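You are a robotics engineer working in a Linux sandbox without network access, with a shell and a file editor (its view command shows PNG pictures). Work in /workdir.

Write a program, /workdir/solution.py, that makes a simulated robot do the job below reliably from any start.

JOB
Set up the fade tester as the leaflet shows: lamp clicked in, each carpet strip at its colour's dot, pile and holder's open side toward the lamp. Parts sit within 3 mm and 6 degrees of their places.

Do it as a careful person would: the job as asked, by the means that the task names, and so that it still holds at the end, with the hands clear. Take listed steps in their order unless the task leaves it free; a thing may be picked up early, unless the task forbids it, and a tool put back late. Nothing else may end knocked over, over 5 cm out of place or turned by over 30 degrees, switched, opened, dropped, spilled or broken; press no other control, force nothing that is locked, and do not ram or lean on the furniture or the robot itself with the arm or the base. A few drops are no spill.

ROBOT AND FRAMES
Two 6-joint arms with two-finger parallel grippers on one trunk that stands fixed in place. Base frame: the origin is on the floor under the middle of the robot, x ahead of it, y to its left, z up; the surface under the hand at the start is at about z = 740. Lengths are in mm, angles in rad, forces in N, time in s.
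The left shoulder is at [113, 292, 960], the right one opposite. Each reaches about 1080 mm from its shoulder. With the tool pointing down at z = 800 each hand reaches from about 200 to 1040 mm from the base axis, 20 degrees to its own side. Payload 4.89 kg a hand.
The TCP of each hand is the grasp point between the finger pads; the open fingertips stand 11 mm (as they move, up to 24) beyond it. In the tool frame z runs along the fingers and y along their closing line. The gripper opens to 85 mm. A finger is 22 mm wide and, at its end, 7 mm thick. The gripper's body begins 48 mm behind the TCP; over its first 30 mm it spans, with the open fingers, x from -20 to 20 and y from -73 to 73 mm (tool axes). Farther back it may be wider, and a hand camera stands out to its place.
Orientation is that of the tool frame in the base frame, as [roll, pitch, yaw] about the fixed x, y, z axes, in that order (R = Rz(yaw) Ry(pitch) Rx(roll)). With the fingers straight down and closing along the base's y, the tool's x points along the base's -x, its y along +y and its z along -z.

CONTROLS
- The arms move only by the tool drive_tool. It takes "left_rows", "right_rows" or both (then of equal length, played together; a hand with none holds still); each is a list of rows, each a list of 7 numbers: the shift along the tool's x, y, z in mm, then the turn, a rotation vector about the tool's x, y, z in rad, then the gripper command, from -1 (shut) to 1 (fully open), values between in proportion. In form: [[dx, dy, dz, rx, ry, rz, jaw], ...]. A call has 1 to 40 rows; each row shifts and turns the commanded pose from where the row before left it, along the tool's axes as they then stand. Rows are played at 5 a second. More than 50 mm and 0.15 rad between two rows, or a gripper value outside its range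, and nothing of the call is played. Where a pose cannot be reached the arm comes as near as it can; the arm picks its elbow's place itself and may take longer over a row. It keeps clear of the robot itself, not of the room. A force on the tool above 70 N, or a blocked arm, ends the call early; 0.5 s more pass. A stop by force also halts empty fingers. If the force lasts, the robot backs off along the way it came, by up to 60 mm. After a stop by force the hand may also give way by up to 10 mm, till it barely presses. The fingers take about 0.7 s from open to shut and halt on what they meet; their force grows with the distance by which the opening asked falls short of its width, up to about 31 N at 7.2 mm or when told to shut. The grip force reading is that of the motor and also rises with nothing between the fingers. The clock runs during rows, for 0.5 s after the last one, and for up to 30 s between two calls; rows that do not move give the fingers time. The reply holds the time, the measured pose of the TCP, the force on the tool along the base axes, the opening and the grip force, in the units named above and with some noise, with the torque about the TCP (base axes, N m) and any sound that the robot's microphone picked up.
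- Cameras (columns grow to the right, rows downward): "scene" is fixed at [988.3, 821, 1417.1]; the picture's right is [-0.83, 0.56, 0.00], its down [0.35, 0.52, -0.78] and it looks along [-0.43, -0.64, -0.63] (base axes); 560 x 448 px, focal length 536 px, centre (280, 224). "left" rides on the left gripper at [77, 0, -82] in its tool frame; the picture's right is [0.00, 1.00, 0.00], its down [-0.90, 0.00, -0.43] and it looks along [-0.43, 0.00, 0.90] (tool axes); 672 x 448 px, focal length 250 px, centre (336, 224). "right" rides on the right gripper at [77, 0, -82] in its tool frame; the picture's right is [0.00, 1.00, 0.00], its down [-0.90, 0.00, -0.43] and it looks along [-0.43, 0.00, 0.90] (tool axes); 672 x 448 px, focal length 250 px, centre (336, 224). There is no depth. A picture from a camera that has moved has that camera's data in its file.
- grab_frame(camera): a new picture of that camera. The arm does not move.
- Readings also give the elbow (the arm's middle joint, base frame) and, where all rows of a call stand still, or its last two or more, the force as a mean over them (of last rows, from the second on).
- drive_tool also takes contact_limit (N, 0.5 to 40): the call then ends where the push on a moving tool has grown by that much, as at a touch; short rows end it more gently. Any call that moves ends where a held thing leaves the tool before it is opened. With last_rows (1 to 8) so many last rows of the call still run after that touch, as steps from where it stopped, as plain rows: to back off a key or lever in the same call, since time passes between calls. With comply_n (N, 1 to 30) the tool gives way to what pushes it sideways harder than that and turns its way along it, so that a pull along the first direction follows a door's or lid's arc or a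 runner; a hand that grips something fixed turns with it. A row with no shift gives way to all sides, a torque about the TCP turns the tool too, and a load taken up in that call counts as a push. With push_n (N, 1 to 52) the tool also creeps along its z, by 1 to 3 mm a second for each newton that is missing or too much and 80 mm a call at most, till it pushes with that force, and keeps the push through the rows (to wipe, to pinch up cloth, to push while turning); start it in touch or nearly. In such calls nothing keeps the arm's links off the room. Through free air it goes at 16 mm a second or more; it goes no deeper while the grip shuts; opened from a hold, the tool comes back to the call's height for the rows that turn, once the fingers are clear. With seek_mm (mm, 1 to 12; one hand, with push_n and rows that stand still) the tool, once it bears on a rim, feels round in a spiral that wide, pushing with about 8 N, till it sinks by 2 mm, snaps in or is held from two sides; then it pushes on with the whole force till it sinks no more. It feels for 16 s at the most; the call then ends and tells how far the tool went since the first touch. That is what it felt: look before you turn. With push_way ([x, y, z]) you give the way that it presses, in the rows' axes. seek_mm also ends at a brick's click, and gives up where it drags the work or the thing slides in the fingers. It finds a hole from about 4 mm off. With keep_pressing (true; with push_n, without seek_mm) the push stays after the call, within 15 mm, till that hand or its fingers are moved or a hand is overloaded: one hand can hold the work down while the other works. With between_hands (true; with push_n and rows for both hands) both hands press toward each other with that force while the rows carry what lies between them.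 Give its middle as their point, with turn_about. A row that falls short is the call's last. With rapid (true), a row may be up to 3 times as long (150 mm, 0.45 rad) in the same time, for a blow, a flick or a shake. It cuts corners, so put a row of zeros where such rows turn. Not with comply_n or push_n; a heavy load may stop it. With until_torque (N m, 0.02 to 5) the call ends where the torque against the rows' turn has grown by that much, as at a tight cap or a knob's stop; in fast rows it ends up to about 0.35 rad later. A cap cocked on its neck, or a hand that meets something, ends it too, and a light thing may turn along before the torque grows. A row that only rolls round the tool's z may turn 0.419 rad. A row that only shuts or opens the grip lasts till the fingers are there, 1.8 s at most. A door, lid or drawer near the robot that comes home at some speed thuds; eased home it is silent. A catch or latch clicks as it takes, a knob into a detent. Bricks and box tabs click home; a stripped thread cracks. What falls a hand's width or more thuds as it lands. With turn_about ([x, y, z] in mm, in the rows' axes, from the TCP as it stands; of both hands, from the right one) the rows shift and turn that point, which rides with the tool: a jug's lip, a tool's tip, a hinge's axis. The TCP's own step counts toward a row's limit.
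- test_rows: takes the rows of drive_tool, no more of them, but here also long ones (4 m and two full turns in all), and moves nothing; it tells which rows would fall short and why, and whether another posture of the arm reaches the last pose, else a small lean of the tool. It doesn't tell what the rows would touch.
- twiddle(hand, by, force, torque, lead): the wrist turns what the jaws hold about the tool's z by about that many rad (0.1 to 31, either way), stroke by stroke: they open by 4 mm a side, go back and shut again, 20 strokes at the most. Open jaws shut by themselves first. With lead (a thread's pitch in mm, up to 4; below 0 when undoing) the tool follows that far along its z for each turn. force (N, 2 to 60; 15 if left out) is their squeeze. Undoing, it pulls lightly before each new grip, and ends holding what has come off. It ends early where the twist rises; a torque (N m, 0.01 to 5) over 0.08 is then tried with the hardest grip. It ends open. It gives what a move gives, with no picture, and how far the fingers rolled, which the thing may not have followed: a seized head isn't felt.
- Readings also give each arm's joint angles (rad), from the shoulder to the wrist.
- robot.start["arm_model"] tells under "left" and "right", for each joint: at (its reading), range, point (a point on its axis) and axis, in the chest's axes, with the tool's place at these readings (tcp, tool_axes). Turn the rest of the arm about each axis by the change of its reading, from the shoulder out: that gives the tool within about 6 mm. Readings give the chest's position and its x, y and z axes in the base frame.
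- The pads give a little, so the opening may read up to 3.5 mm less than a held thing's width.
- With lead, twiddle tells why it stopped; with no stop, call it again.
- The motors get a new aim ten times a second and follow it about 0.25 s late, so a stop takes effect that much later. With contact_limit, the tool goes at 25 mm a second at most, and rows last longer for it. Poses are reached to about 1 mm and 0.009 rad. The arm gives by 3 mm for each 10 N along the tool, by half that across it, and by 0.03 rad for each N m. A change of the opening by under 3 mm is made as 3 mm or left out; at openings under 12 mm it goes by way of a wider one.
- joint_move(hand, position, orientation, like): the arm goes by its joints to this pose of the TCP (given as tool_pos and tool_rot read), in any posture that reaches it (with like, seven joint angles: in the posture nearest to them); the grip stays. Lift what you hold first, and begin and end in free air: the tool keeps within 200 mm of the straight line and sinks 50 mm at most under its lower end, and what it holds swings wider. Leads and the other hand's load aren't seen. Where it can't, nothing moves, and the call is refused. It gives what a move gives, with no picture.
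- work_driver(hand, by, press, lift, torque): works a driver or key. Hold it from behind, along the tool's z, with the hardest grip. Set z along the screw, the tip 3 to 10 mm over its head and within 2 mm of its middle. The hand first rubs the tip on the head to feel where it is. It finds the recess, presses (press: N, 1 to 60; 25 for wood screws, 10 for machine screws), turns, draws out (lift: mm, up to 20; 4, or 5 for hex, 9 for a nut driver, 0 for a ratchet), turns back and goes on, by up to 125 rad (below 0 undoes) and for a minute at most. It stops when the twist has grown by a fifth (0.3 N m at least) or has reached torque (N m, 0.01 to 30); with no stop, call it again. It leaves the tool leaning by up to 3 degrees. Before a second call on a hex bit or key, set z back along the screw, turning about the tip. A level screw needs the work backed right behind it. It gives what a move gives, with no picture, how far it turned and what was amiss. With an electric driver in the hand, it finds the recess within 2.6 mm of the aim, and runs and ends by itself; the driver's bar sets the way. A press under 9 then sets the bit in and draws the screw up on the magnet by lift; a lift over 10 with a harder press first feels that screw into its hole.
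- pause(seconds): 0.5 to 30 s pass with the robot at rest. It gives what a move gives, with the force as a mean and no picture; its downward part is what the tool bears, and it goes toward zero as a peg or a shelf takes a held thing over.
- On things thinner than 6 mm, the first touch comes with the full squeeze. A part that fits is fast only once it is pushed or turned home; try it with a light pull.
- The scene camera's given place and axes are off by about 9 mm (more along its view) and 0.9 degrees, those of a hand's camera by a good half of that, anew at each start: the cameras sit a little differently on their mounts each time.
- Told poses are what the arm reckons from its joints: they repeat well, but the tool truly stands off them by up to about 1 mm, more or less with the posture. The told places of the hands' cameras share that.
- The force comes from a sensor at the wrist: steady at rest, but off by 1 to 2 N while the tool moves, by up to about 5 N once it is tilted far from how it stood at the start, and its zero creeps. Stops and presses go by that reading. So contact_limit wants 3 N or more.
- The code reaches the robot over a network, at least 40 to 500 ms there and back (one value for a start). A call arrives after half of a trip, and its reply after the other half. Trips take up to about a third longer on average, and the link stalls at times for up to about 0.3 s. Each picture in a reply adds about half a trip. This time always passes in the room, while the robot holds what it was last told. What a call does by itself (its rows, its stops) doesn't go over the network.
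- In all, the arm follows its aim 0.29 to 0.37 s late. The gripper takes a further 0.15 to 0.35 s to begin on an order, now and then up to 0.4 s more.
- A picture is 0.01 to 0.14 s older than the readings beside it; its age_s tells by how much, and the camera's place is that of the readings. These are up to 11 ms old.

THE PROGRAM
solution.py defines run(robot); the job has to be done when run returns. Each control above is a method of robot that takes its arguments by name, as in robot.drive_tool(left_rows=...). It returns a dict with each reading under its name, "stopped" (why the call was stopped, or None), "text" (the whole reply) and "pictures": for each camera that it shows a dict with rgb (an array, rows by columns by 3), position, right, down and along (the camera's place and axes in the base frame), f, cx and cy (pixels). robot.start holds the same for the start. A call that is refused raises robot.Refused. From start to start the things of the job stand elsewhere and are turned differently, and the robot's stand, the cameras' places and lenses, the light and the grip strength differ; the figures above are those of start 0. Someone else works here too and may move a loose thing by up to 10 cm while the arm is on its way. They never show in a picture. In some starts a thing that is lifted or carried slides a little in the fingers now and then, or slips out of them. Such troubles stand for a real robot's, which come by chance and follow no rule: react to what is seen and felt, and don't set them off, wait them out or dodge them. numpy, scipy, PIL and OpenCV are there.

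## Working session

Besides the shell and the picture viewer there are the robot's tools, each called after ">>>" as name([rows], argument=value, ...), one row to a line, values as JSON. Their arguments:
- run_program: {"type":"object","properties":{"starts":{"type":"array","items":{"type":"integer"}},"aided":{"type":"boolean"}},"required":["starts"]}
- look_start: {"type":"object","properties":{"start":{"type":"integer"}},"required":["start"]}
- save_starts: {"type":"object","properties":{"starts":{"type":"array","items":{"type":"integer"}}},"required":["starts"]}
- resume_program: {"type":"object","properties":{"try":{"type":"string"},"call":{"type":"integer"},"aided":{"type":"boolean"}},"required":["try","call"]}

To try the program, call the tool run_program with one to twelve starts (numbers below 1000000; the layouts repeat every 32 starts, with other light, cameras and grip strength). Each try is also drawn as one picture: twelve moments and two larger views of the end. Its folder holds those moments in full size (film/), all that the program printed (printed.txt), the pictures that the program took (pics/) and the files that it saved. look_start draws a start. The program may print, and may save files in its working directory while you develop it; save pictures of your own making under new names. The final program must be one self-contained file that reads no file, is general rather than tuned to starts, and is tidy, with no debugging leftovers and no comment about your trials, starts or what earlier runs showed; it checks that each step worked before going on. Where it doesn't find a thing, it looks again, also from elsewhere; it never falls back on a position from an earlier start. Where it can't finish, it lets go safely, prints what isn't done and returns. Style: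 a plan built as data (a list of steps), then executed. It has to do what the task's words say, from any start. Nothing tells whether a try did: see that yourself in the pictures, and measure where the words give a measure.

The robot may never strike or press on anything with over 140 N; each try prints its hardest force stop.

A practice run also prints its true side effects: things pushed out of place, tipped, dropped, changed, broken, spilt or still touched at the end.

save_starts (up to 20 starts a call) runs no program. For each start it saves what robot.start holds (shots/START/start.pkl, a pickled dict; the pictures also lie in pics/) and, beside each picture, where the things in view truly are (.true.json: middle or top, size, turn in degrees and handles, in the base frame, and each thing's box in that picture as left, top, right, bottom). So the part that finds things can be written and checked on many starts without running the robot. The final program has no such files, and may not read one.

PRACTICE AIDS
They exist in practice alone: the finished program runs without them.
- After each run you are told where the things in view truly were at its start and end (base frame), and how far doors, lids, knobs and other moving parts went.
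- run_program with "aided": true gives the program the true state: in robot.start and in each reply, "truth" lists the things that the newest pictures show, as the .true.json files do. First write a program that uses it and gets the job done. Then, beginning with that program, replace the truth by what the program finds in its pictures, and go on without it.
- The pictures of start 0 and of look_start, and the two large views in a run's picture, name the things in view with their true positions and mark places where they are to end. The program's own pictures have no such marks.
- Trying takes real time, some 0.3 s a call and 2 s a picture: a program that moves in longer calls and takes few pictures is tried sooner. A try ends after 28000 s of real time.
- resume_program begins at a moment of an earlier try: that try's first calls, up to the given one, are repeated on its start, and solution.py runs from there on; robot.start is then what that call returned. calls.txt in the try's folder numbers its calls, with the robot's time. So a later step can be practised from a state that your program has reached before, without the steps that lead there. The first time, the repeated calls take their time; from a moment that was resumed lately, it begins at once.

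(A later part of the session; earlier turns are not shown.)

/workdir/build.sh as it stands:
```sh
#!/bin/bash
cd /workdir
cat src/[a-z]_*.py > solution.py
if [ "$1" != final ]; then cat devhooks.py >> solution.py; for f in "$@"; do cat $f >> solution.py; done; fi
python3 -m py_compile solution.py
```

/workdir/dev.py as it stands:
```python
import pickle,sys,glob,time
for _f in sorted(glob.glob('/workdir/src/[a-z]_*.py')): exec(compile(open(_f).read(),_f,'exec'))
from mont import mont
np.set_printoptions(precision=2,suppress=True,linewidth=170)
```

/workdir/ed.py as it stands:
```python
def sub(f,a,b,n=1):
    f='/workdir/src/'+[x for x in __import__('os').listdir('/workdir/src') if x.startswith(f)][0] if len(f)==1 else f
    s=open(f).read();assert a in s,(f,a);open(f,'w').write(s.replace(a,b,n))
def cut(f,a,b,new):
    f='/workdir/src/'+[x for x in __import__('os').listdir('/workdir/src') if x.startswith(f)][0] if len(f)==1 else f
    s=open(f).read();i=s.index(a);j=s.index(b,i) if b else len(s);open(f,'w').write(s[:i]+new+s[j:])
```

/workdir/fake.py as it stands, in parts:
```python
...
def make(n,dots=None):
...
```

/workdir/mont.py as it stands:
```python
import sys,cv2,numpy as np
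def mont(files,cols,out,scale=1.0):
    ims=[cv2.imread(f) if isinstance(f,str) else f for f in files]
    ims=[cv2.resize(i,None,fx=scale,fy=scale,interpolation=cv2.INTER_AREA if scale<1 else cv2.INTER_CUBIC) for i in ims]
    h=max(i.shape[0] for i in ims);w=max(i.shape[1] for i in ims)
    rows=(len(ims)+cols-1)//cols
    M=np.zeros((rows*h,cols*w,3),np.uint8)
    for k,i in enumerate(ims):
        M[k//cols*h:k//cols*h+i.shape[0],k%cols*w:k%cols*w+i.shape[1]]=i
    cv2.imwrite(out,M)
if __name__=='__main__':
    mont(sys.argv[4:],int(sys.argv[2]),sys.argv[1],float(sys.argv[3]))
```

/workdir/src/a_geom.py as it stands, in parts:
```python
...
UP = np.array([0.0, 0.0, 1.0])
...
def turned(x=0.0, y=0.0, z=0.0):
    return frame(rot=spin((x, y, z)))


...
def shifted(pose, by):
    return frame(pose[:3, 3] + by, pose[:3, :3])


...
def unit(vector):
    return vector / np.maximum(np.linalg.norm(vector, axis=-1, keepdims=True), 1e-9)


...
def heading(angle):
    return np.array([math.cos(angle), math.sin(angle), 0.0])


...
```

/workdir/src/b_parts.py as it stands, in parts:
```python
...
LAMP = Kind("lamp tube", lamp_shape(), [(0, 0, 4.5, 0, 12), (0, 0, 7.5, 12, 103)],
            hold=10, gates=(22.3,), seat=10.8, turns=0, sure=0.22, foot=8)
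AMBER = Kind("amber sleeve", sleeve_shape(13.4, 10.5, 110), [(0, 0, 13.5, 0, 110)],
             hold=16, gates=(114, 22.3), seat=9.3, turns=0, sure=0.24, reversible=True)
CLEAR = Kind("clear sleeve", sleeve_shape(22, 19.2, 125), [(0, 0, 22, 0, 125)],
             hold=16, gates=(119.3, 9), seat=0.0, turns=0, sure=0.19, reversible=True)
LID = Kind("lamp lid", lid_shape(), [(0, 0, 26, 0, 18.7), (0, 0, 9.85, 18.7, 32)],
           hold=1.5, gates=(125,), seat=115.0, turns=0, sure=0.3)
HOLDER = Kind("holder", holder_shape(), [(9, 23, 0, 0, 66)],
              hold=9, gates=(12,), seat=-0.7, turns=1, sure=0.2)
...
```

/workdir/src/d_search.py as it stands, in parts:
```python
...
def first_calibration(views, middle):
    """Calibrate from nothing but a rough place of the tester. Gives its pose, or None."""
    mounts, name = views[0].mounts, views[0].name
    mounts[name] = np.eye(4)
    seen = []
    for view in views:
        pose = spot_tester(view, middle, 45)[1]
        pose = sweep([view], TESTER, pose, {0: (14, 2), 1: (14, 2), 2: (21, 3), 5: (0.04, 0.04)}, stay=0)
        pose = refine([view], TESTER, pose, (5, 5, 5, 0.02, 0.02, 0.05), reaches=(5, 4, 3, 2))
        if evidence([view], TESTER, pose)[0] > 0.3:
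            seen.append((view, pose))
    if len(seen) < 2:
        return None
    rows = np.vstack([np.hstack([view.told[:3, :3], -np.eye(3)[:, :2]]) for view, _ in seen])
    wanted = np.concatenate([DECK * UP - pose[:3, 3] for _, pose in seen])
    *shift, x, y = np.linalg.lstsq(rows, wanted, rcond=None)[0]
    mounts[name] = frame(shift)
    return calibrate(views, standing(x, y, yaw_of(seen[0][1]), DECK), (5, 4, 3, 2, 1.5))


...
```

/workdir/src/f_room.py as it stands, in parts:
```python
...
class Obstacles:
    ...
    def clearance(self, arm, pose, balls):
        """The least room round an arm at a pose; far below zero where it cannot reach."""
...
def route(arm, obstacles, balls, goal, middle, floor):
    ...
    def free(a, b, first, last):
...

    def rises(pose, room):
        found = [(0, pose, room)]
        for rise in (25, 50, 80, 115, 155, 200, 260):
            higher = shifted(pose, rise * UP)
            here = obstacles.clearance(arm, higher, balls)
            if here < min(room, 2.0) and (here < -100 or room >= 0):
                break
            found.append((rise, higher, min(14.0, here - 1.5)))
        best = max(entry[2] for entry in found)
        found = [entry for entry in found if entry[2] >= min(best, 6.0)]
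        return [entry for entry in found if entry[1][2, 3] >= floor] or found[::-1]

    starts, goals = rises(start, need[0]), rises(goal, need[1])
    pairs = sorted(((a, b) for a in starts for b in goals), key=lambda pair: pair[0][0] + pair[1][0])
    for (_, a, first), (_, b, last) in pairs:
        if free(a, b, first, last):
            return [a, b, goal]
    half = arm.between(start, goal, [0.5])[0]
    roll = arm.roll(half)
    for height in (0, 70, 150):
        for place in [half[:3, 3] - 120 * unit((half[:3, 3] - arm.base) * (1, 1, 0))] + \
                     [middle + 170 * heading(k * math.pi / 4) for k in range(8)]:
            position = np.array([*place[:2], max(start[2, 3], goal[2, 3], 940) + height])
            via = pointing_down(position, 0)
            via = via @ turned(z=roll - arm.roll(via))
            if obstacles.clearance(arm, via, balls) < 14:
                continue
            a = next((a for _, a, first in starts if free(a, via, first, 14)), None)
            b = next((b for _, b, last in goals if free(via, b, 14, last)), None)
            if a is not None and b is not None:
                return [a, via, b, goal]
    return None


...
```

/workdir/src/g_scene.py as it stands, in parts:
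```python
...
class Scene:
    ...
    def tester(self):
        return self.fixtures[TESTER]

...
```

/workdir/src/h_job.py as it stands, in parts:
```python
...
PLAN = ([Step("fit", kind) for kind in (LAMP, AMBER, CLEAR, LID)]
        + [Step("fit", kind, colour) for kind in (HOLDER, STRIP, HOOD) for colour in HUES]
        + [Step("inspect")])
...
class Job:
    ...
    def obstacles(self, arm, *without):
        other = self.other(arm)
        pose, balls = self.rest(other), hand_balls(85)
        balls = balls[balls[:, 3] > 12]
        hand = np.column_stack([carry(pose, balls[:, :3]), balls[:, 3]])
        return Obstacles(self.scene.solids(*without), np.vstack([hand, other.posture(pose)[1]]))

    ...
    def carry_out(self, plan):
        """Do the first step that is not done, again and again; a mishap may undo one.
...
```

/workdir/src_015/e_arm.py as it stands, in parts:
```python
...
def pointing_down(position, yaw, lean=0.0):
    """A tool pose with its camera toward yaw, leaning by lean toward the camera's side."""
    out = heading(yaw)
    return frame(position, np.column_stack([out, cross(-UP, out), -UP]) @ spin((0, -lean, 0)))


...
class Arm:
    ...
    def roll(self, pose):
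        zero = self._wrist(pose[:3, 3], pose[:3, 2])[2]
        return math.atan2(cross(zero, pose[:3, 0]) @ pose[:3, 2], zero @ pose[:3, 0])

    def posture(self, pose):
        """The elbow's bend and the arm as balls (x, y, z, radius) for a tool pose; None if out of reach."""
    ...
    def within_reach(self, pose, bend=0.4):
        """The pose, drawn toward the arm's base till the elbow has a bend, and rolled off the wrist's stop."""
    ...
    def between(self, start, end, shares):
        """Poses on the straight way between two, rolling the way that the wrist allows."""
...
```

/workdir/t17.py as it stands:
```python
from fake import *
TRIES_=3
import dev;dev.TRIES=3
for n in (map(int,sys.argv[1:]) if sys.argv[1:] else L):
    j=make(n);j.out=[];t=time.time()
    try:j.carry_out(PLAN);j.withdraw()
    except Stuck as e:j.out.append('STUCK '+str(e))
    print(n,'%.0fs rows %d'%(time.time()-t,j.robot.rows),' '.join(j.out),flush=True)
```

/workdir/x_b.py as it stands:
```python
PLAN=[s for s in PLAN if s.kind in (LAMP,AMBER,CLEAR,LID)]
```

```bash
cd /workdir && cat > t37.py <<'EOF'
from fake import *
import dev
from rl import six
_r=dev.route
def r2(arm,ob,balls,goal,middle,floor):
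    w=_r(arm,ob,balls,goal,middle,floor)
    if w is None:
        start=arm.aim
        half=arm.between(start,goal,[.5])[0];roll=arm.roll(half)
        for height in (0,70):
          for place in [half[:3, 3] - 120 * unit((half[:3, 3] - arm.base) * (1, 1, 0))] + [middle + 170 * heading(k * math.pi / 4) for k in range(8)]:
            position = np.array([*place[:2], max(start[2, 3], goal[2, 3], 940) + height])
            via = pointing_down(position, 0);via = via @ turned(z=roll - arm.roll(via))
            c=ob.clearance(arm,via,balls)
            if c<14:continue
            f=lambda a,b:[int(ob.clearance(arm,p,balls)) for p in arm.between(a,b,np.linspace(0,1,9))]
            print(position,f(shifted(start,25*UP),via),f(via,shifted(goal,50*UP)))
    return w
dev.route=r2
for n in map(int,sys.argv[1:]):
    j=make(n);j.out=[]
    print(j.scene.tester[:3,3])
    j.carry_out([s for s in PLAN if s.kind in (LAMP,AMBER,CLEAR,LID,HOLDER)]);print(' '.join(j.out))
EOF
python3 t37.py 1 14
```

```text
[742.5 -31.  783.7]
[718.55 112.63 940.  ] [57, 51, 29, 1, -4, 0, 9, 29, 57] [57, 67, 53, 29, 4, -19, -16, 3, 29]
[862.71  89.21 940.  ] [57, 65, 51, 34, 17, 1, 7, 17, 27] [27, 28, 31, 33, 9, -1, -7, 7, 29]
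[742.5 139.  940. ] [57, 56, 37, 15, -1, 0, 9, 19, 34] [34, 40, 58, 41, 14, -11, -16, 0, 29]
[622.29  89.21 940.  ] [57, 40, 8, 1, 7, 19, 54, 85, 90] [90, 66, 43, 27, 10, -1, -10, 5, 29]
[572.5 -31.  940. ] [57, 27, -3, -4, 39, 39, 25, 32, 76] [76, 56, 38, 24, 22, 18, 13, 18, 29]
[ 622.29 -151.21  940.  ] [57, 27, 0, 7, 16, -14, -2, 50, 100] [100, 93, 84, 73, 60, 49, 40, 34, 29]
[ 718.55  112.63 1010.  ] [57, 53, 29, 7, 25, 42, 60, 82, 101] [101, 76, 51, 26, 1, -9, -16, 3, 29]
[ 862.71   89.21 1010.  ] [57, 67, 52, 35, 31, 43, 60, 78, 96] [96, 89, 64, 38, 16, 0, -6, 7, 29]
[ 742.5  139.  1010. ] [57, 58, 38, 16, 25, 43, 61, 80, 99] [99, 93, 65, 39, 12, -9, -16, 0, 29]
[ 622.29   89.21 1010.  ] [57, 43, 8, 7, 26, 46, 80, 113, 119] [119, 91, 63, 37, 12, 0, -9, 6, 29]
[ 572.5  -31.  1010. ] [57, 31, -2, 5, 46, 63, 53, 78, 116] [116, 97, 79, 59, 41, 26, 18, 21, 29]
[ 622.29 -151.21 1010.  ] [57, 31, 0, 9, 23, -14, 8, 69, 132] [132, 115, 99, 84, 69, 55, 45, 36, 29]
At the holder at the blue dot: there is no free way for the left arm.
lamp:r ambe:r clea:r lamp:r hold:l10 hold:l10>STAGE hold:l10 hold:l30>STAGE hold:r10 hold:l40n>STAGE hold:r10
[742.5  29.  783.7]
[746.6  169.25 940.  ] [33, 17, 3, -2, -5, 0, 12, 33, 47] [47, 55, 49, 34, 21, 14, 14, 20, 29]
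[862.71 149.21 940.  ] [33, 25, 17, 8, 1, -1, 7, 16, 26] [26, 27, 29, 36, 48, 52, 42, 35, 29]
[742.5 199.  940. ] [33, 18, 10, -1, -4, 0, 8, 19, 34] [34, 40, 50, 51, 33, 20, 15, 19, 29]
[622.29 149.21 940.  ] [33, 6, -3, -4, 17, 44, 69, 81, 85] [85, 66, 49, 34, 9, -1, -8, 6, 29]
[572.5  29.  940. ] [33, -3, -3, 30, 26, 20, 6, 37, 81] [81, 55, 32, 23, 15, -9, -16, 0, 29]
[622.29 -91.21 940.  ] [33, -1, 4, 36, -4, -16, 3, 37, 84] [84, 65, 49, 34, 9, -1, -9, 6, 29]
[ 742.5 -141.   940. ] [33, -3, -2, 23, 35, 20, 28, 60, 96] [96, 85, 70, 51, 33, 19, 14, 19, 29]
[ 746.6   169.25 1010.  ] [33, 17, 3, 5, 23, 42, 62, 85, 95] [95, 77, 60, 44, 31, 21, 18, 22, 29]
[ 862.71  149.21 1010.  ] [33, 26, 18, 11, 24, 41, 60, 78, 96] [96, 88, 81, 76, 71, 57, 46, 37, 29]
[ 742.5  199.  1010. ] [33, 20, 10, 5, 24, 42, 60, 80, 100] [100, 95, 81, 61, 43, 28, 20, 22, 29]
[ 622.29  149.21 1010.  ] [33, 6, -2, 7, 30, 62, 98, 101, 117] [117, 90, 63, 38, 14, 0, -7, 7, 29]
[ 572.5   29.  1010. ] [33, -3, -3, 30, 40, 33, 45, 82, 121] [121, 98, 69, 41, 13, -9, -16, 1, 29]
[ 622.29  -91.21 1010.  ] [33, -1, 4, 47, 0, -16, 12, 62, 117] [117, 89, 63, 37, 14, 0, -8, 6, 29]
At the holder at the blue dot: there is no free way for the left arm.
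lamp:r ambe:r clea:r lamp:r hold:l10 hold:l10>STAGE hold:l10 hold:l hold:l30>STAGE hold:r
```

```bash
cd /workdir && cat > /tmp/p2.py <<'EOF'
import sys;sys.path.insert(0,'/workdir')
from ed import *
cut('f','    def rises(pose, room):','    half = arm.between(start, goal','''    def climbs(pose, room):
        """Ways up from a pose, as (length, waypoints, room at the top); inward too, where the reach ends."""
        found = [(0, [pose], room)]
        _, (top,), top_room = found[0]
        for rise in (25, 50, 80, 115, 155, 200, 260):
            higher = shifted(pose, rise * UP)
            straight = arm.posture(higher) is not None
            higher = higher if straight else arm.within_reach(higher, 0.35)
            here = obstacles.clearance(arm, higher, balls)
            if straight and here < min(room, 2.0) and room >= 0:
                break
            if straight:
                top, top_room = higher, min(14.0, here - 1.5)
                found.append((rise, [top], top_room))
            elif here > 15 and free(top, higher, top_room, 14):
                found.append((rise + 50, [top, higher], 14))
        best = max(entry[2] for entry in found)
        found = [entry for entry in found if entry[2] >= min(best, 6.0)]
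        return [entry for entry in found if entry[1][-1][2, 3] >= floor] or found[::-1]

    starts, goals = climbs(start, need[0]), climbs(goal, need[1])
    pairs = sorted(itertools.product(starts, goals), key=lambda pair: pair[0][0] + pair[1][0])
    for (_, up, first), (_, down, last) in pairs:
        if free(up[-1], down[-1], first, last):
            return [*up, *down[::-1], goal]
''')
cut('f','            a = next((a for _, a, first','    return None\n\n\nclass Grasp','''            up = next((up for _, up, first in starts if free(up[-1], via, first, 14)), None)
            down = next((down for _, down, last in goals if free(via, down[-1], 14, last)), None)
            if up and down:
                return [*up, via, *down[::-1], goal]
''')
sub('f','''        found = [(0, [pose], room)]
        _, (top,), top_room = found[0]
''','''        found, top, top_room = [(0, [pose], room)], pose, room
''')
EOF
python3 /tmp/p2.py && ./build.sh && (timeout 560 python3 t17.py 0 1 2 3 4 5 6 7 8 9 10 11 > o17a.txt 2>&1 & timeout 560 python3 t17.py 12 13 14 15 16 17 18 19 20 21 22 23 > o17b.txt 2>&1; wait); cat o17a.txt o17b.txt | cut -c1-150
```

```text
0 23s rows 1197 lamp:r ambe:r clea:r lamp:r hold:l10 hold:l10 hold:l10 hold:l10 stri:l stri:l stri:l stri:l hood:l hood:l hood:l hood:l views4
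1 21s rows 1349 lamp:r ambe:r clea:r lamp:r hold:l10 hold:l10 hold:l40n hold:l30>STAGE hold:r10 stri:l stri:l stri:l stri:l hood:l hood:l hood:l hood:
2 20s rows 1064 lamp:r ambe:r clea:r lamp:r hold:r10 hold:r10 hold:l10 hold:l40 stri:r stri:r stri:r stri:r hood:r hood:r hood:r hood:r views4
3 22s rows 1257 lamp:r ambe:r clea:r lamp:r hold:r10 hold:l10 hold:l10 hold:l10 stri:l stri:l stri:l stri:l hood:l hood:l hood:l hood:r views4
4 22s rows 1318 lamp:r ambe:r clea:r lamp:r hold:l10 hold:l10 hold:l10 hold:l stri:l stri:l stri:l stri:l hood:l hood:l hood:l hood:l views4
5 22s rows 1221 lamp:r ambe:r clea:r lamp:r hold:l10 hold:l10 hold:l20 hold:l20 stri:l stri:l stri:l stri:l hood:l hood:l hood:l hood:l views4
6 21s rows 1326 lamp:r ambe:r clea:r lamp:r hold:l10 hold:l10 hold:l10 hold:l40n stri:l stri:l stri:l stri:l hood:l hood:l hood:l hood:l views4
7 23s rows 1204 lamp:r ambe:r clea:r lamp:r hold:r10 hold:r10 hold:r10>STAGE hold:r10 hold:r20n>STAGE hold:r10 stri:r stri:r stri:r stri:r hood:r hood
8 23s rows 1240 lamp:r ambe:r clea:r lamp:r hold:l10 hold:l hold:l hold:l40>STAGE hold:l10 stri:l stri:l stri:l stri:l hood:l hood:l hood:l hood:l vie
9 23s rows 1377 lamp:r ambe:r clea:r lamp:r hold:l10 hold:l10 hold:l10>STAGE hold:r10 hold:l10>STAGE hold:l10 stri:l stri:l stri:l stri:l hood:l hood:
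10 23s rows 1318 lamp:r ambe:r clea:r lamp:r hold:l10 hold:l10 hold:l10 hold:l10 stri:l stri:l stri:l stri:l hood:l hood:l hood:l hood:l views4
11 22s rows 1132 lamp:r ambe:r clea:r lamp:r hold:r10 hold:r10 hold:r10 hold:r10n>STAGE hold:r10 stri:r stri:r stri:r stri:r hood:r hood:r hood:r hood
12 29s rows 1424 lamp:r ambe:r clea:r lamp:r hold:l10 hold:l hold:l>STAGE hold:r10 hold:l46nX>STAGE hold:l10 stri:l stri:l stri:l stri:l hood:l hood:l
13 22s rows 1162 lamp:r ambe:r clea:r lamp:r hold:l10 hold:l10 hold:l10 hold:l30 stri:l stri:l stri:l stri:l hood:l hood:l hood:l hood:l views4
14 22s rows 1283 lamp:r ambe:r clea:r lamp:r hold:l10 hold:l10 hold:l hold:l30>STAGE hold:l10 stri:l stri:l stri:l stri:l hood:l hood:l hood:l hood:l 
15 24s rows 1216 lamp:r ambe:r clea:r lamp:r hold:l10 hold:l10 hold:l10 hold:l10 stri:l stri:l stri:l stri:l hood:l hood:l hood:l hood:l views4
16 23s rows 1344 lamp:r ambe:r clea:r lamp:r hold:l10 hold:l hold:l>STAGE hold:r10 hold:l30n stri:l stri:l stri:l stri:l hood:l hood:l hood:l hood:l v
17 22s rows 1279 lamp:r ambe:r clea:r lamp:r hold:l10 hold:l10 hold:l20 hold:l10n>STAGE hold:l10 stri:l stri:l stri:l stri:l hood:l hood:l hood:l hood
18 22s rows 1351 lamp:r ambe:r clea:l10 lamp:l hold:l10 hold:l10 hold:l10 hold:l>STAGE hold:l10 stri:l stri:l stri:l stri:l hood:l hood:l hood:l hood:
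19 23s rows 1353 lamp:r ambe:r clea:r lamp:r hold:l10 hold:l10 hold:l20 hold:l10>STAGE hold:l10 stri:l stri:l stri:l stri:l hood:l hood:l hood:l hood:
20 20s rows 1070 lamp:r ambe:r clea:r lamp:r hold:r10 hold:r10 hold:r10 hold:r20 stri:r stri:r stri:r stri:r hood:r hood:r hood:r hood:r views4
21 23s rows 1277 lamp:r ambe:r clea:r lamp:r hold:l10 hold:l10 hold:l10 hold:l20>STAGE hold:l stri:l stri:l stri:l10 stri:l hood:l hood:l hood:l hood:
22 22s rows 1021 lamp:r ambe:r clea:r lamp:r hold:l10 hold:l10 hold:l10 hold:l20 stri:l stri:l stri:l10 stri:l hood:l hood:l hood:l hood:l views4
23 22s rows 1234 lamp:r ambe:l clea:l10 lamp:l hold:l10 hold:l10 hold:l10 hold:l10>STAGE hold:l10 stri:l10 stri:l stri:l20 stri:l hood:l hood:l hood:l
```

```bash
cd /workdir && cp -r src src_018 && ./build.sh x_drop.py x_b.py
```

```text
(no output)
```

>>> run_program(starts=[0], aided=true)

```text
start 0: the program ran to its end; ended at 737 s after 291 calls; force stops 0; side effects: none; picture: runs/019_start0/film.png
truly, at the start (base frame, mm): strip holder middle [795.0, 457.0, 773.0], turned 64.0 degrees; red fade strip middle [725.0, 216.0, 795.0], turned -140.0 degrees; black hood middle [381.0, -79.0, 754.0], turned -4.0 degrees; strip holder middle [754.0, 364.0, 773.0], turned 80.0 degrees; blue fade strip middle [650.0, 304.0, 795.0], turned -140.0 degrees; black hood middle [346.0, -23.0, 754.0], turned 163.0 degrees; strip holder middle [816.0, 329.0, 773.0], turned 101.0 degrees; green fade strip middle [762.0, 171.0, 795.0], turned -140.0 degrees; black hood middle [556.0, -64.0, 754.0], turned -55.0 degrees; strip holder middle [856.0, 256.0, 773.0], turned 48.0 degrees; yellow fade strip middle [687.0, 260.0, 795.0], turned -140.0 degrees; black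 hood middle [392.0, 90.0, 754.0], turned -146.0 degrees; amber filter sleeve middle [503.0, -111.0, 795.0], turned -146.0 degrees; clear filter sleeve middle [535.0, -202.0, 802.0], turned 27.0 degrees; lamp lid middle [523.0, 228.0, 756.0], turned -12.0 degrees; lamp tube middle [476.0, 8.0, 800.0], turned -134.0 degrees
truly, at the end (base frame, mm): strip holder middle [795.0, 457.0, 773.0], turned 64.0 degrees; red fade strip middle [725.0, 216.0, 795.0], turned -140.0 degrees; black hood middle [381.0, -79.0, 754.0], turned -4.0 degrees; strip holder middle [754.0, 364.0, 773.0], turned 80.0 degrees; blue fade strip middle [650.0, 304.0, 795.0], turned -140.0 degrees; black hood middle [346.0, -23.0, 754.0], turned 163.0 degrees; strip holder middle [816.0, 329.0, 773.0], turned 101.0 degrees; green fade strip middle [762.0, 171.0, 795.0], turned -140.0 degrees; black hood middle [556.0, -64.0, 754.0], turned -55.0 degrees; strip holder middle [856.0, 256.0, 773.0], turned 48.0 degrees; yellow fade strip middle [687.0, 260.0, 795.0], turned -140.0 degrees; black hood middle [392.0, 90.0, 754.0], turned -146.0 degrees; amber filter sleeve middle [633.0, 75.0, 848.0], turned 88.0 degrees; clear filter sleeve middle [632.0, 75.0, 845.0], turned 33.0 degrees; lamp lid middle [632.0, 74.0, 914.0], turned 55.0 degrees; lamp tube middle [599.0, 38.0, 790.0], turned -80.0 degrees
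At the lamp tube: the lamp tube slipped out of the fingers.
At the lamp tube: the fingers missed the lamp tube.
At the lamp tube: the fingers missed the lamp tube.
At the lamp tube: the lamp tube slipped out of the fingers.
At the lamp tube: the fingers met something at the lamp tube.
At the lamp tube: the fingers met something at the lamp tube.
At the lamp tube: the fingers met something at the lamp tube.
GIVE UP the lamp tube the fingers met something at the lamp tube
At the amber sleeve: the amber sleeve slipped out of the fingers.
At the clear sleeve: the clear sleeve slipped out of the fingers.
At the clear sleeve: the clear sleeve slipped out of the fingers.
At the lamp lid: the lamp lid slipped out of the fingers.
The fade tester is set up.
```

View /workdir/runs/019_start0/film.png

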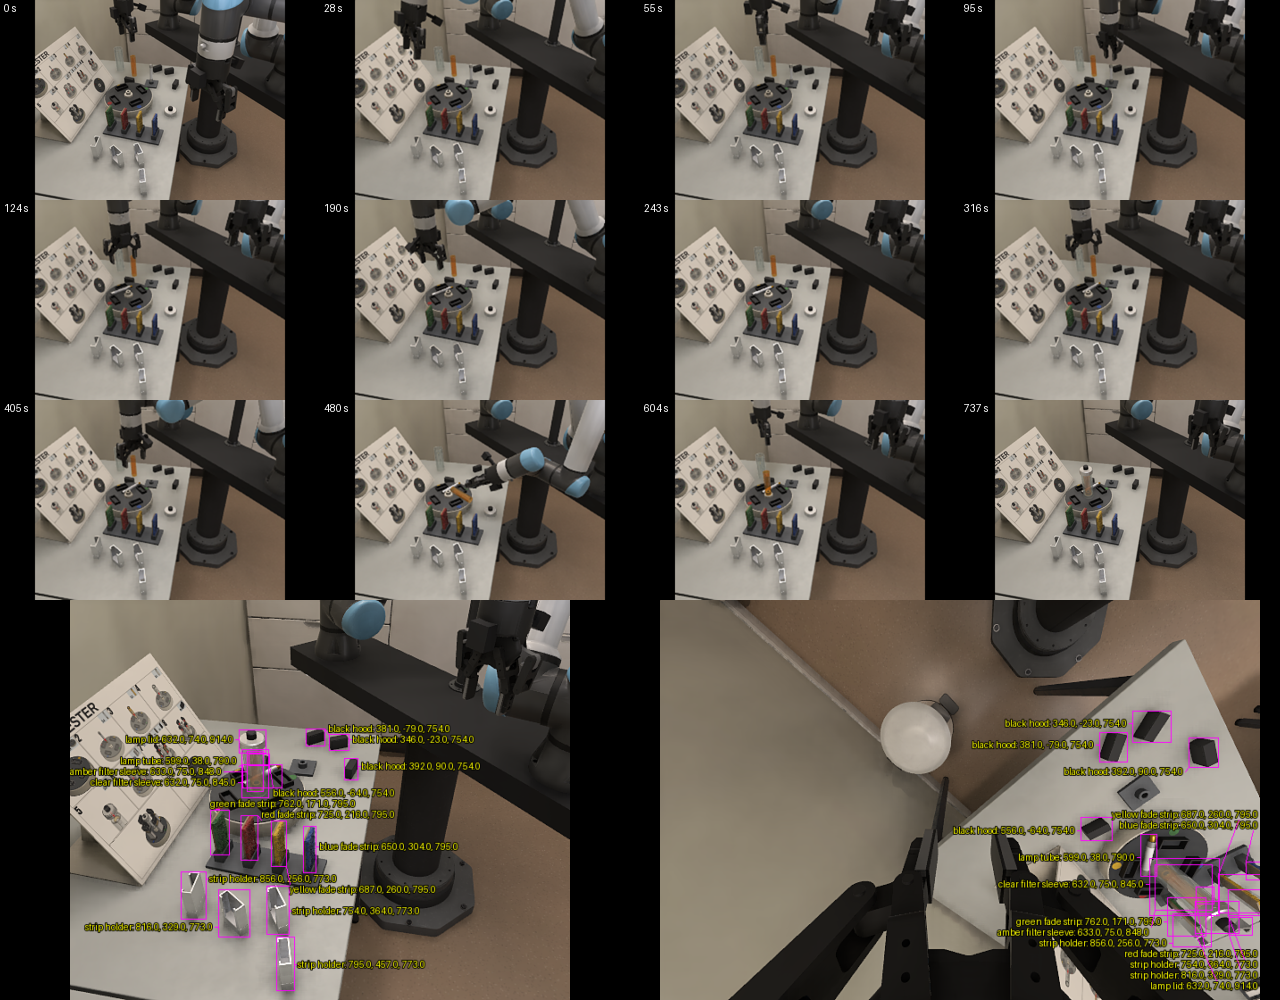

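```bash
cd /workdir && grep -v "look .* look_from" runs/019_start0/log.txt | sed -n '25,260p' | cut -c1-170
```

```text
 106.0    FORCED DROP lamp tube [622.61  70.58 905.33]
 106.0    LOST lamp tube [622.61  70.58 905.33] by _mv2
 106.0 TROUBLE in put the lamp tube slipped out of the fingers
 106.0 TROUBLE in fit the lamp tube slipped out of the fingers
 109.6 find_lost
 109.6 look_about [622.61  70.58 905.33] 0.0
 114.8 look 17 right look_about call 48
 119.1 look 18 right look_about call 50
 123.7 look 19 right look_about call 52
 128.0 look 20 right look_about call 54
 128.0 search None cpu 15.1
 128.0       lamp tube  [642.7   31.36 790.85] up [ 1. -0. -0.] yaw -0  ev 0.39 749
 128.0 fit the lamp tube
 128.0 take left lamp tube grasp(w15 c17.0 tilt70)
 160.9 look 21 left take call 57
 160.9    fit sight_loose d [-0.26  0.34 -0.56 -0.    0.    0.46] at [590.95  31.49 790.29] ev 0.44 159
 160.9    fit sight_loose d [ 0.38  0.11 -0.2   0.   -0.   -0.42] at [694.32  31.65 790.09] ev 0.24 161
 165.8    feel [ -0.1  13.8 -33.3] 5 free [688.75  20.94 815.87] F [2.2 1.3 0.1] gap 25.5
 167.8    STOPPED stopped in row 2 (left hand): the held thing left the tool; the commanded pose is now the measured one
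 167.8    LOST lamp tube [642.45  31.7  790.29] by take
 167.8 TROUBLE in take the fingers missed the lamp tube
 167.8 TROUBLE in fit the fingers missed the lamp tube
 171.9 find_lost
 171.9 look_about [642.45  31.7  790.29] 0.0
 176.9 look 22 left look_about call 65
 181.2 look 23 left look_about call 67
 185.8 look 24 left look_about call 69
 190.3 look 25 left look_about call 71
 190.3 search None cpu 3.8
 190.3       lamp tube  [643.7   40.19 790.44] up [1. 0. 0.] yaw -179  ev 0.39 799
 190.3 fit the lamp tube
 190.3 take left lamp tube grasp(w15 c17.5 tilt70)
 202.1 look 26 left take call 73
 202.1    fit sight_loose d [-0.03  0.33 -0.29  0.   -0.   -0.19] at [592.17  39.57 790.15] ev 0.46 197
 202.1    fit sight_loose d [-1.55 -0.07  0.08 -0.    0.    0.03] at [693.61  41.42 790.22] ev 0.35 197
 205.9    feel [ -0.3  13.8 -33.3] 5 free [690.82  30.39 815.68] F [2.  1.2 0.9] gap 26.0
 208.0    LOST lamp tube [643.66  40.51 790.15] by take
 208.0 TROUBLE in take the fingers missed the lamp tube
 208.0 TROUBLE in fit the fingers missed the lamp tube
 212.4 find_lost
 212.4 look_about [643.66  40.51 790.15] 0.0
 215.2 look 27 left look_about call 80
 219.6 look 28 left look_about call 82
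 224.2 look 29 left look_about call 84
 228.5 look 30 left look_about call 86
 228.5 search None cpu 3.6
 228.5       lamp tube  [639.8   37.8  790.54] up [1. 0. 0.] yaw -179  ev 0.39 820
 228.5 fit the lamp tube
 228.5 take right lamp tube grasp(w15 c22.5 tilt70)
 250.8 look 31 right take call 89
 250.8    fit sight_loose d [ 0.35  0.02 -0.03  0.   -0.   -0.09] at [588.65  37.34 790.51] ev 0.44 193
 250.8    fit sight_loose d [-1.23  0.06  0.19 -0.    0.   -0.07] at [690.42  38.32 790.7 ] ev 0.34 196
 255.7    feel [  0.1 -13.8 -33.3] 5 free [664.78  48.68 816.53] F [-0.3 -0.8  0.1] gap 26.0
 259.3 put right place(- [476.3    9.27 748.  ] None)
 261.7    STOPPED stopped in row 9 (right hand): the held thing left the tool; the commanded pose is now the measured one
 261.7    LOST lamp tube [586.24  32.19 831.36] by play
 261.7 TROUBLE in put the lamp tube slipped out of the fingers
 261.7 TROUBLE in fit the lamp tube slipped out of the fingers
 265.5 find_lost
 265.5 look_about [586.24  32.19 831.36] 0.0
 268.5 look 32 right look_about call 99
 272.9 look 33 right look_about call 101
 277.4 look 34 right look_about call 103
 281.8 look 35 right look_about call 105
 281.8 search None cpu 4.2
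 281.8       lamp tube  [600.21  40.73 791.33] up [ 1. -0.  0.] yaw -168  ev 0.39 822
 281.8 fit the lamp tube
 281.8 take right lamp tube grasp(w15 c17.0 tilt70)
 297.3 look 36 right take call 107
 297.3    fit sight_loose d [-0.11 -0.1  -0.4   0.   -0.    0.06] at [549.73  29.85 790.93] ev 0.39 204
 297.3    fit sight_loose d [-1.11 -0.25 -0.06  0.   -0.   -0.25] at [649.39  50.95 790.87] ev 0.30 205
 301.2    feel [ -2.9  13.5 -33.3] 5 touch [648.18  37.65 822.39] F [-1.6  1.2  1.1] gap 25.2
 301.2    LOST lamp tube [600.09  40.63 790.93] by take
 301.2 TROUBLE in take the fingers met something at the lamp tube
 301.2 TROUBLE in fit the fingers met something at the lamp tube
 304.6 find_lost
 304.6 look_about [600.09  40.63 790.93] 0.0
 312.0 look 37 right look_about call 113
 316.4 look 38 right look_about call 115
 321.0 look 39 right look_about call 117
 325.4 look 40 right look_about call 119
 325.4 search None cpu 3.7
 325.4       lamp tube  [600.32  40.71 791.37] up [ 1. -0.  0.] yaw -168  ev 0.38 821
 325.4 fit the lamp tube
 325.4 take left lamp tube grasp(w15 c17.5 tilt70)
 346.7 look 41 left take call 122
 346.7    fit sight_loose d [ 0.42  0.12 -0.28  0.   -0.   -0.29] at [550.33  30.25 791.09] ev 0.43 200
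 346.7    fit sight_loose d [ 0.67  0.08 -0.   -0.    0.    0.1 ] at [651.8   51.56 791.09] ev 0.32 197
 350.5    feel [ -2.8  13.5 -33.3] 5 touch [649.13  37.8  823.22] F [1.3 1.3 1.6] gap 26.0
 350.5    LOST lamp tube [600.74  40.83 791.09] by take
 350.5 TROUBLE in take the fingers met something at the lamp tube
 350.5 TROUBLE in fit the fingers met something at the lamp tube
 354.0 find_lost
 354.0 look_about [600.74  40.83 791.09] 0.0
 356.6 look 42 left look_about call 128
 360.9 look 43 left look_about call 130
 365.6 look 44 left look_about call 132
 369.9 look 45 left look_about call 134
 369.9 search None cpu 4.1
 369.9       lamp tube  [599.97  40.54 790.41] up [ 1.  0. -0.] yaw 12  ev 0.40 816
 369.9 fit the lamp tube
 369.9 take left lamp tube grasp(w15 c17.0 tilt70)
 384.0 look 46 left take call 136
 384.0    fit sight_loose d [ 0.25 -0.24 -0.58 -0.    0.   -0.  ] at [548.87  30.49 789.83] ev 0.46 200
 384.0    fit sight_loose d [ 0.3   0.11  0.13 -0.    0.    1.  ] at [649.68  53.1  789.96] ev 0.32 203
 387.8    feel [ -2.9  13.5 -33.3] 5 touch [648.03  37.85 822.96] F [0.9 1.  1. ] gap 26.5
 387.8    LOST lamp tube [599.22  41.3  789.83] by take
 387.8 TROUBLE in take the fingers met something at the lamp tube
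 387.8 TROUBLE in fit the fingers met something at the lamp tube
 391.4 find_lost
 391.4 look_about [599.22  41.3  789.83] 0.0
 396.0 look 47 left look_about call 142
 400.4 look 48 left look_about call 144
 404.9 look 49 left look_about call 146
 409.3 look 50 left look_about call 148
 409.3 search None cpu 3.9
 409.3       lamp tube  [600.18  40.68 791.12] up [ 1.  0. -0.] yaw 13  ev 0.37 816
 409.3 fit the lamp tube
 409.3 take left lamp tube grasp(w15 c17.5 tilt70)
 421.0 look 51 left take call 150
 421.0    fit sight_loose d [ 0.05 -0.07 -0.34  0.   -0.   -0.15] at [549.88  29.83 790.78] ev 0.45 200
 421.0    fit sight_loose d [-1.39 -0.31  0.08 -0.    0.    0.47] at [649.12  51.51 790.87] ev 0.36 197
 426.0    feel [ -2.9  13.5 -33.3] 5 touch [648.81  37.08 823.38] F [1.  0.8 0.9] gap 25.5
 426.0    LOST lamp tube [600.24  40.62 790.78] by take
 426.0 TROUBLE in take the fingers met something at the lamp tube
 426.0 GIVE UP the lamp tube the fingers met something at the lamp tube
 429.5 fit the amber sleeve
 429.5 take left amber sleeve grasp(w27 c0.0 tilt0)
 438.1 look 52 left take call 157
 438.1    fit sight_loose d [-0.15  0.37 -0.16 -0.   -0.    0.  ] at [ 503.49 -109.85  739.81] ev 0.40 206
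 443.0    feel [ -0.  -0. -36.] 5 free [ 503.83 -110.25  849.28] F [ 1.1  0.2 -0.4] gap 46.5
 446.7 put left place(T [0.  0.  9.3] None)
 449.2    TEXT heard: thud
 449.2    FORCED DROP amber sleeve [627.57  67.25 974.31]
 449.2    LOST amber sleeve [627.57  67.25 974.31] by _mv2
 449.2 TROUBLE in put the amber sleeve slipped out of the fingers
 449.2 TROUBLE in fit the amber sleeve slipped out of the fingers
 452.7 find_lost
 452.7 look_about [627.57  67.25 974.31] 0.0
 458.8 look 53 left look_about call 167
 463.2 look 54 left look_about call 169
 467.9 look 55 left look_about call 171
 472.3 look 56 left look_about call 173
 472.3 search None cpu 2.8
 472.3       amber sleeve  [593.57 114.42 796.66] up [ 1. -0.  0.] yaw 102  ev 0.45 804
 472.3 fit the amber sleeve
 472.3 take left amber sleeve grasp(w27 c8.0 tilt40)
 479.9 look 57 left take call 175
 479.9    fit sight_loose d [-0.14 -0.08  0.25 -0.   -0.   -0.19] at [604.87  60.54 796.91] ev 0.48 198
 483.7    feel [ 13.5   2.9 -33.3] 5 free [574.67 161.97 817.33] F [-2.  -2.1 -0.5] gap 46.8
 487.5 put left place(T [0.  0.  9.3] None)
 493.5 look 58 left enter call 181
 493.5    held d [-0.14  0.69  0.03  0.06 -0.04 -0.3 ] ev 0.48 202
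 493.5    fit sight_fixture d [-0.26 -0.51 -0.38 -0.   -0.    0.03] at [634.38  74.91 783.32] ev 0.52 490
 497.2    feel [ -0.   -0.  -23.1] 5 free [  0.21   0.41 118.8 ] F [-0.8 -3.1 -1.3] gap 26.8
 501.4    feel [-0.  -0.  -8.9] 4 free [ -0.49   0.12 108.6 ] F [-0.5 -2.3 -1.3] gap 26.8
 507.1    feel [ -0.   -0.  -74.3] 6 free [ 0.01  0.21 33.9 ] F [-0.8 -1.9 -0.6] gap 26.8
 507.1 look 59 left enter call 188
 507.1    held d [ 0.01 -0.03  0.07 -0.02  0.1   0.13] ev 0.44 202
 507.1    fit sight_fixture d [-0.13 -0.44  0.08 -0.    0.   -0.02] at [634.25  75.47 783.41] ev 0.53 614
 510.1    feel [-0.  -0.  -5.8] 5 free [ 0.48  0.16 27.77] F [-1.  -2.4 -1.2] gap 26.8
 514.3    feel [-0.  -0.  -8.2] 4 free [ 0.26  0.38 17.29] F [-0.7 -2.1 -0.7] gap 26.8
 516.8    feel [ -0.  -0. -16.] 6 touch [0.46 0.08 9.79] F [-0.1 -2.2 -0.7] gap 26.8
 520.6 look 60 left put call 197
 520.6    fit sight_fixture d [-0.13 -0.11  0.   -0.    0.   -0.  ] at [634.12  75.36 783.41] ev 0.53 540
 520.6    fit sight_put d [ 0.9  -0.39  0.31  0.09  0.54 -0.01] at [633.44  76.06 793.02] ev 0.39 168
 520.6 fit the clear sleeve
 520.6 take left clear sleeve grasp(w44 c0.0 tilt0)
 526.8 look 61 left take call 199
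 526.8    fit sight_loose d [ 0.23 -0.18 -0.96 -0.    0.    0.01] at [ 535.79 -200.53  739.  ] ev 0.40 295
 530.6    feel [ -0.  -0. -36.] 5 free [ 535.7  -200.42  860.37] F [0.9 0.3 0.1] gap 63.5
 534.4 put left place(T [0. 0. 0.] None)
 536.4    FORCED DROP clear sleeve [579.03 -78.7  913.4 ]
 536.4    LOST clear sleeve [579.03 -78.7  913.4 ] by _mv2
 536.4 TROUBLE in put the clear sleeve slipped out of the fingers
 536.4 TROUBLE in fit the clear sleeve slipped out of the fingers
 539.9 find_lost
 539.9 look_about [579.03 -78.7  913.4 ] 0.0
 546.0 look 62 left look_about call 208
 550.4 look 63 left look_about call 210
 555.0 look 64 left look_about call 212
 559.4 look 65 left look_about call 214
 559.4 search None cpu 2.7
 559.4       clear sleeve  [ 561.44 -132.69  801.55] up [0. 0. 1.] yaw 0  ev 0.32 1180
 559.4 fit the clear sleeve
 559.4 take left clear sleeve grasp(w44 c0.0 tilt0)
 570.8 look 66 left take call 216
 570.8    fit sight_loose d [ 0.19  0.11 -0.86 -0.   -0.    0.01] at [ 561.64 -132.58  738.2 ] ev 0.42 295
 574.5    feel [  0.   0. -36.] 5 free [ 561.67 -133.03  860.56] F [ 0.8 -0.1  0.2] gap 63.5
 578.1    STOPPED stopped in row 5 (left hand): the held thing left the tool; the commanded pose is now the measured one
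 578.1    LOST clear sleeve [ 561.25 -132.57  830.79] by play
 578.1 TROUBLE in take the clear sleeve slipped out of the fingers
 578.1 TROUBLE in fit the clear sleeve slipped out of the fingers
 582.5 find_lost
 582.5 look_about [ 561.25 -132.57  830.79] 0.0
 594.6 look 67 right look_about call 225
 599.0 look 68 right look_about call 227
 603.5 look 69 right look_about call 229
 607.9 look 70 right look_about call 231
 607.9 search None cpu 2.4
 607.9       clear sleeve  [ 560.94 -130.67  802.11] up [ 0. -0.  1.] yaw -0  ev 0.43 1180
 607.9 fit the clear sleeve
 607.9 take right clear sleeve grasp(w44 c0.0 tilt0)
 618.2 look 71 right take call 233
 618.2    fit sight_loose d [-0.09  0.02 -0.33 -0.   -0.    0.01] at [ 560.84 -130.65  739.28] ev 0.47 295
 621.9    feel [  0.  -0. -36.] 5 free [ 560.59 -130.73  861.46] F [0. 0. 0.] gap 64.5
 625.8 put right place(T [0. 0. 0.] None)
 628.9 look 72 right enter call 239
 628.9    held d [ 0.34  0.01  0.15  0.01 -0.2   0.  ] ev 0.36 295
 628.9    fit sight_fixture d [-0.42 -0.19 -0.31 -0.    0.    0.07] at [633.7   75.18 783.1 ] ev 0.51 720
 632.8    feel [ -0.   -0.  -23.3] 5 free [  0.4    0.15 124.36] F [-0.1  0.2 -0.5] gap 43.5
 638.1    feel [-0.  -0.  -8.6] 4 free [  1.08   0.4  114.96] F [ 0.1  0.8 -0.7] gap 43.5
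 645.2    feel [ -0.  -0. -94.] 6 free [ 0.09  0.4  21.86] F [-0.1  0.5 -1. ] gap 43.5
 645.2 look 73 right enter call 247
 645.2    held d [ 0.03 -0.25 -0.21  0.21  0.23  0.  ] ev 0.37 277
 645.2    fit sight_fixture d [-0.32  0.22  0.54  0.    0.   -0.09] at [633.38  75.39 783.64] ev 0.56 673
 648.5    feel [-0.  -0.  -8.2] 5 free [-0.69 -0.22 14.24] F [-0.2  0.  -1.2] gap 43.5
 652.9    feel [-0.  -0.  -9.8] 4 free [-0.14  0.07  3.94] F [-0.1 -0.6 -0.9] gap 43.5
 655.1    feel [ -0.   -0.  -11.9] 6 touch [-0.04 -0.03 -1.46] F [0.1 0.1 0.4] gap 43.5
 659.1 look 74 right put call 256
 659.1    fit sight_fixture d [ 0.28 -0.04  0.32 -0.    0.   -0.02] at [633.66  75.36 783.96] ev 0.55 701
 659.1    fit sight_put d [-0.34  0.59  0.44  0.1   0.05 -0.  ] at [632.89  75.48 784.39] ev 0.42 277
 659.1 fit the lamp lid
 659.1 take right lamp lid grasp(w20 c0.0 tilt0)
 663.7 look 75 right take call 258
 663.7    fit sight_loose d [ 0.02  0.21  0.42  0.   -0.   -0.01] at [523.75 229.07 739.93] ev 0.48 264
 667.4    feel [ -0.   0. -36.] 5 free [523.89 228.82 785.92] F [-0.1  0.2  0.7] gap 40.0
 671.2 put right place(T [  0.   0. 115.] None)
 674.0    TEXT heard: thud
 674.0    FORCED DROP lamp lid [ 633.23   74.42 1002.13]
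 674.0    LOST lamp lid [ 633.23   74.42 1002.13] by _mv2
 674.0 TROUBLE in put the lamp lid slipped out of the fingers
 674.0 TROUBLE in fit the lamp lid slipped out of the fingers
 677.4 find_lost
 677.4 look_about [ 633.23   74.42 1002.13] 0.0
 682.6 look 76 right look_about call 267
```

```bash
cd /workdir && cat ovz.py rl.py | head -70; python3 ovz.py 19/0 21 26 31 36 41 46; ls runs/019_start0 runs/019_start0/film | head -40; sed -n '55,62p;72,78p;88,96p;106,112p' runs/019_start0/calls.txt
```

```text
import sys,pickle,glob,cv2,numpy as np
from mont import mont
# ovz.py RUN idx[:fit] ... zoomed crop around a fit; shows raw and overlay
a=sys.argv[1];run=glob.glob(f'/workdir/runs/{int(a):03d}_*')[0] if a.isdigit() else '/workdir/runs/%03d_start%s'%(int(a.split('/')[0]),a.split('/')[1])
R=pickle.load(open(run+'/rec.pkl','rb'))['rec']
F=[f for f in sorted(glob.glob(run+'/pics/*.png'),key=lambda f:int(f.split('/')[-1].split('_')[0])) if '/000_' not in f];F=F[len(F)-len(R):]
ims=[]
for a in sys.argv[2:]:
    i,k=(list(map(int,a.split(':')))+[0])[:2];px=R[i]['fits'][k][1];c=(px.min(0)+px.max(0))/2;h=max(np.ptp(px,axis=0).max()/2+14,40);sc=225/h
    M=np.array([[sc,0,225-sc*c[0]],[0,sc,225-sc*c[1]]]);im=cv2.warpAffine(cv2.imread(F[i]),M,(450,450),flags=cv2.INTER_CUBIC)
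    im=(255*(im/255.)**0.75).astype(np.uint8)
    for p in px@M[:,:2].T+M[:,2]: cv2.circle(im,(int(p[0]*8),int(p[1]*8)),7,(0,255,0),-1,cv2.LINE_AA,3)
    cv2.putText(im,a,(4,14),0,.5,(0,255,255),1);ims.append(im)
mont(ims,3,'/workdir/view/ov.png')
from dev import *
import json
def load_run(n):
    run=glob.glob(f'/workdir/runs/{int(n):03d}_*')[0] if str(n).isdigit() else '/workdir/runs/%03d_start%s'%(int(n.split('/')[0]),n.split('/')[1])
    D=pickle.load(open(run+'/rec.pkl','rb'));R=D['rec']
    F=[f for f in sorted(glob.glob(run+'/pics/*.png'),key=lambda f:int(f.split('/')[-1].split('_')[0])) if '/000_' not in f];F=F[len(F)-len(R):]
    M=D['end']['mounts']
    def view(i):
        p=json.load(open(F[i][:-3]+'json'));p['rgb']=cv2.imread(F[i])[...,::-1]
        v=View(R[i]['hand'],p,M,R[i]['tool'],R[i]['gap']);v.rgb=p['rgb'];v.index=i
        if 'told' in R[i]:v.told=R[i]['told']
        return v
    return D,R,view
def dimfit(views,mk,p0,spread,pose_of,reaches=(3,2,1.5,1.2,1.0),blockers=()):
    "mk(p)->Shape, pose_of(p)->pose; p dict"
    keys=list(p0);x=np.array([p0[k] for k in keys],float);x0=x.copy();sp=np.array([spread.get(k,1.) for k in keys]);D=lambda x:dict(zip(keys,x))
    for reach in reaches:
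        J=[];m=[];w=[]
        sh=mk(D(x));pose=pose_of(D(x));alts=[(mk(D(x+1e-7*s)),pose_of(D(x+1e-7*s))) for s in np.diag(sp)]
        for v in views:
            eye=carry(inverse(pose),v.camera[:3,3]);P,T=sh.edges(eye);keep=v.shows(carry(pose,P),blockers)
            if keep.sum()<8:continue
            px=v.project(P[keep],pose);n=unit(v.project((P+T)[keep],pose)-px)[:,::-1]*(1,-1);way,tr=v.nearest_edges(px,n,reach)
            J.append(np.array([1e7*((v.project(s.edges(carry(inverse(q),v.camera[:3,3]))[0][keep],q)-px)*n).sum(1) for s,q in alts]).T);m.append(way);w.append(tr)
        J=np.vstack(J);m=np.concatenate(m);tr=np.concatenate(w);st=np.zeros(len(x))
        for _ in range(5):
            w=tr/(1+((m-J@st)/(0.4*reach))**2)**2;st=np.linalg.solve(J.T@(J*w[:,None])+np.eye(len(x)),J.T@(w*m)-(x-x0)/sp)
        x=x+st*sp
    return {k:round(float(v),3) for k,v in D(x).items()}
def zoom(v,shape,pose,size=450,blockers=(),draw=True):
    px=v.edges(shape,pose,blockers)[2]
    if not len(px):return np.zeros((size,size,3),np.uint8)
    c=(px.min(0)+px.max(0))/2;h=max(np.ptp(px,axis=0).max()/2+12,30);sc=size/2/h
    M=np.array([[sc,0,size/2-sc*c[0]],[0,sc,size/2-sc*c[1]]]);im=cv2.warpAffine(v.rgb[...,::-1].copy(),M,(size,size),flags=cv2.INTER_CUBIC);im=(255*(im/255.)**0.7).astype(np.uint8)
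    for p in (px@M[:,:2].T+M[:,2]) if draw else []: cv2.circle(im,(int(p[0]*8),int(p[1]*8)),6,(0,255,0),-1,cv2.LINE_AA,3)
    cv2.putText(im,str(v.index),(4,14),0,.5,(0,255,255),1);return im
KINDS={k.name:k for k in (LAMP,AMBER,CLEAR,LID,HOLDER,STRIP,HOOD)}
def scene_of(st):
    S=Scene();S.fixtures={TESTER:st['tester'],LEAFLET:st['leaflet'],RACK:st['rack']};S.stand=st['stand'];S.dots=st['dots'];S.clicked=st['clicked'];S.area=Delaunay(st['area'])
    for n,pose,c,slot,seated,lost,strayed in st['parts']:
        p=Part(KINDS[n],pose.copy(),c,lost);p.slot,p.seated,p.strayed=slot,seated,strayed;S.parts.append(p)
    return S
def six(p):return np.r_[p[:3,3],np.degrees(spin_of(p[:3,:3]))]
runs/019_start0:
calls.txt
film
film.png
log.txt
pics
printed.txt
rec.pkl
solution.py

runs/019_start0/film:
00_0s.png
01_28s.png
02_55s.png
03_95s.png
04_124s.png
05_190s.png
06_243s.png
07_316s.png
08_405s.png
09_480s.png
10_604s.png
11_737s.png
55 155.7 s drive_tool
56 160.9 s drive_tool
57 161.0 s grab_frame
58 162.3 s drive_tool
59 163.4 s drive_tool
60 165.8 s drive_tool
61 167.8 s drive_tool
62 169.9 s drive_tool
72 202.1 s drive_tool
73 202.2 s grab_frame
74 203.6 s drive_tool
75 205.9 s drive_tool
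76 208.0 s drive_tool
77 210.5 s drive_tool
78 212.4 s drive_tool
88 250.8 s drive_tool
89 250.9 s grab_frame
90 252.2 s drive_tool
91 253.3 s drive_tool
92 255.7 s drive_tool
93 257.6 s drive_tool
94 259.3 s drive_tool
95 261.7 s drive_tool
96 263.8 s drive_tool
106 297.3 s drive_tool
107 297.4 s grab_frame
108 298.8 s drive_tool
109 301.2 s drive_tool
110 302.7 s drive_tool
111 304.6 s drive_tool
112 312.0 s drive_tool
```

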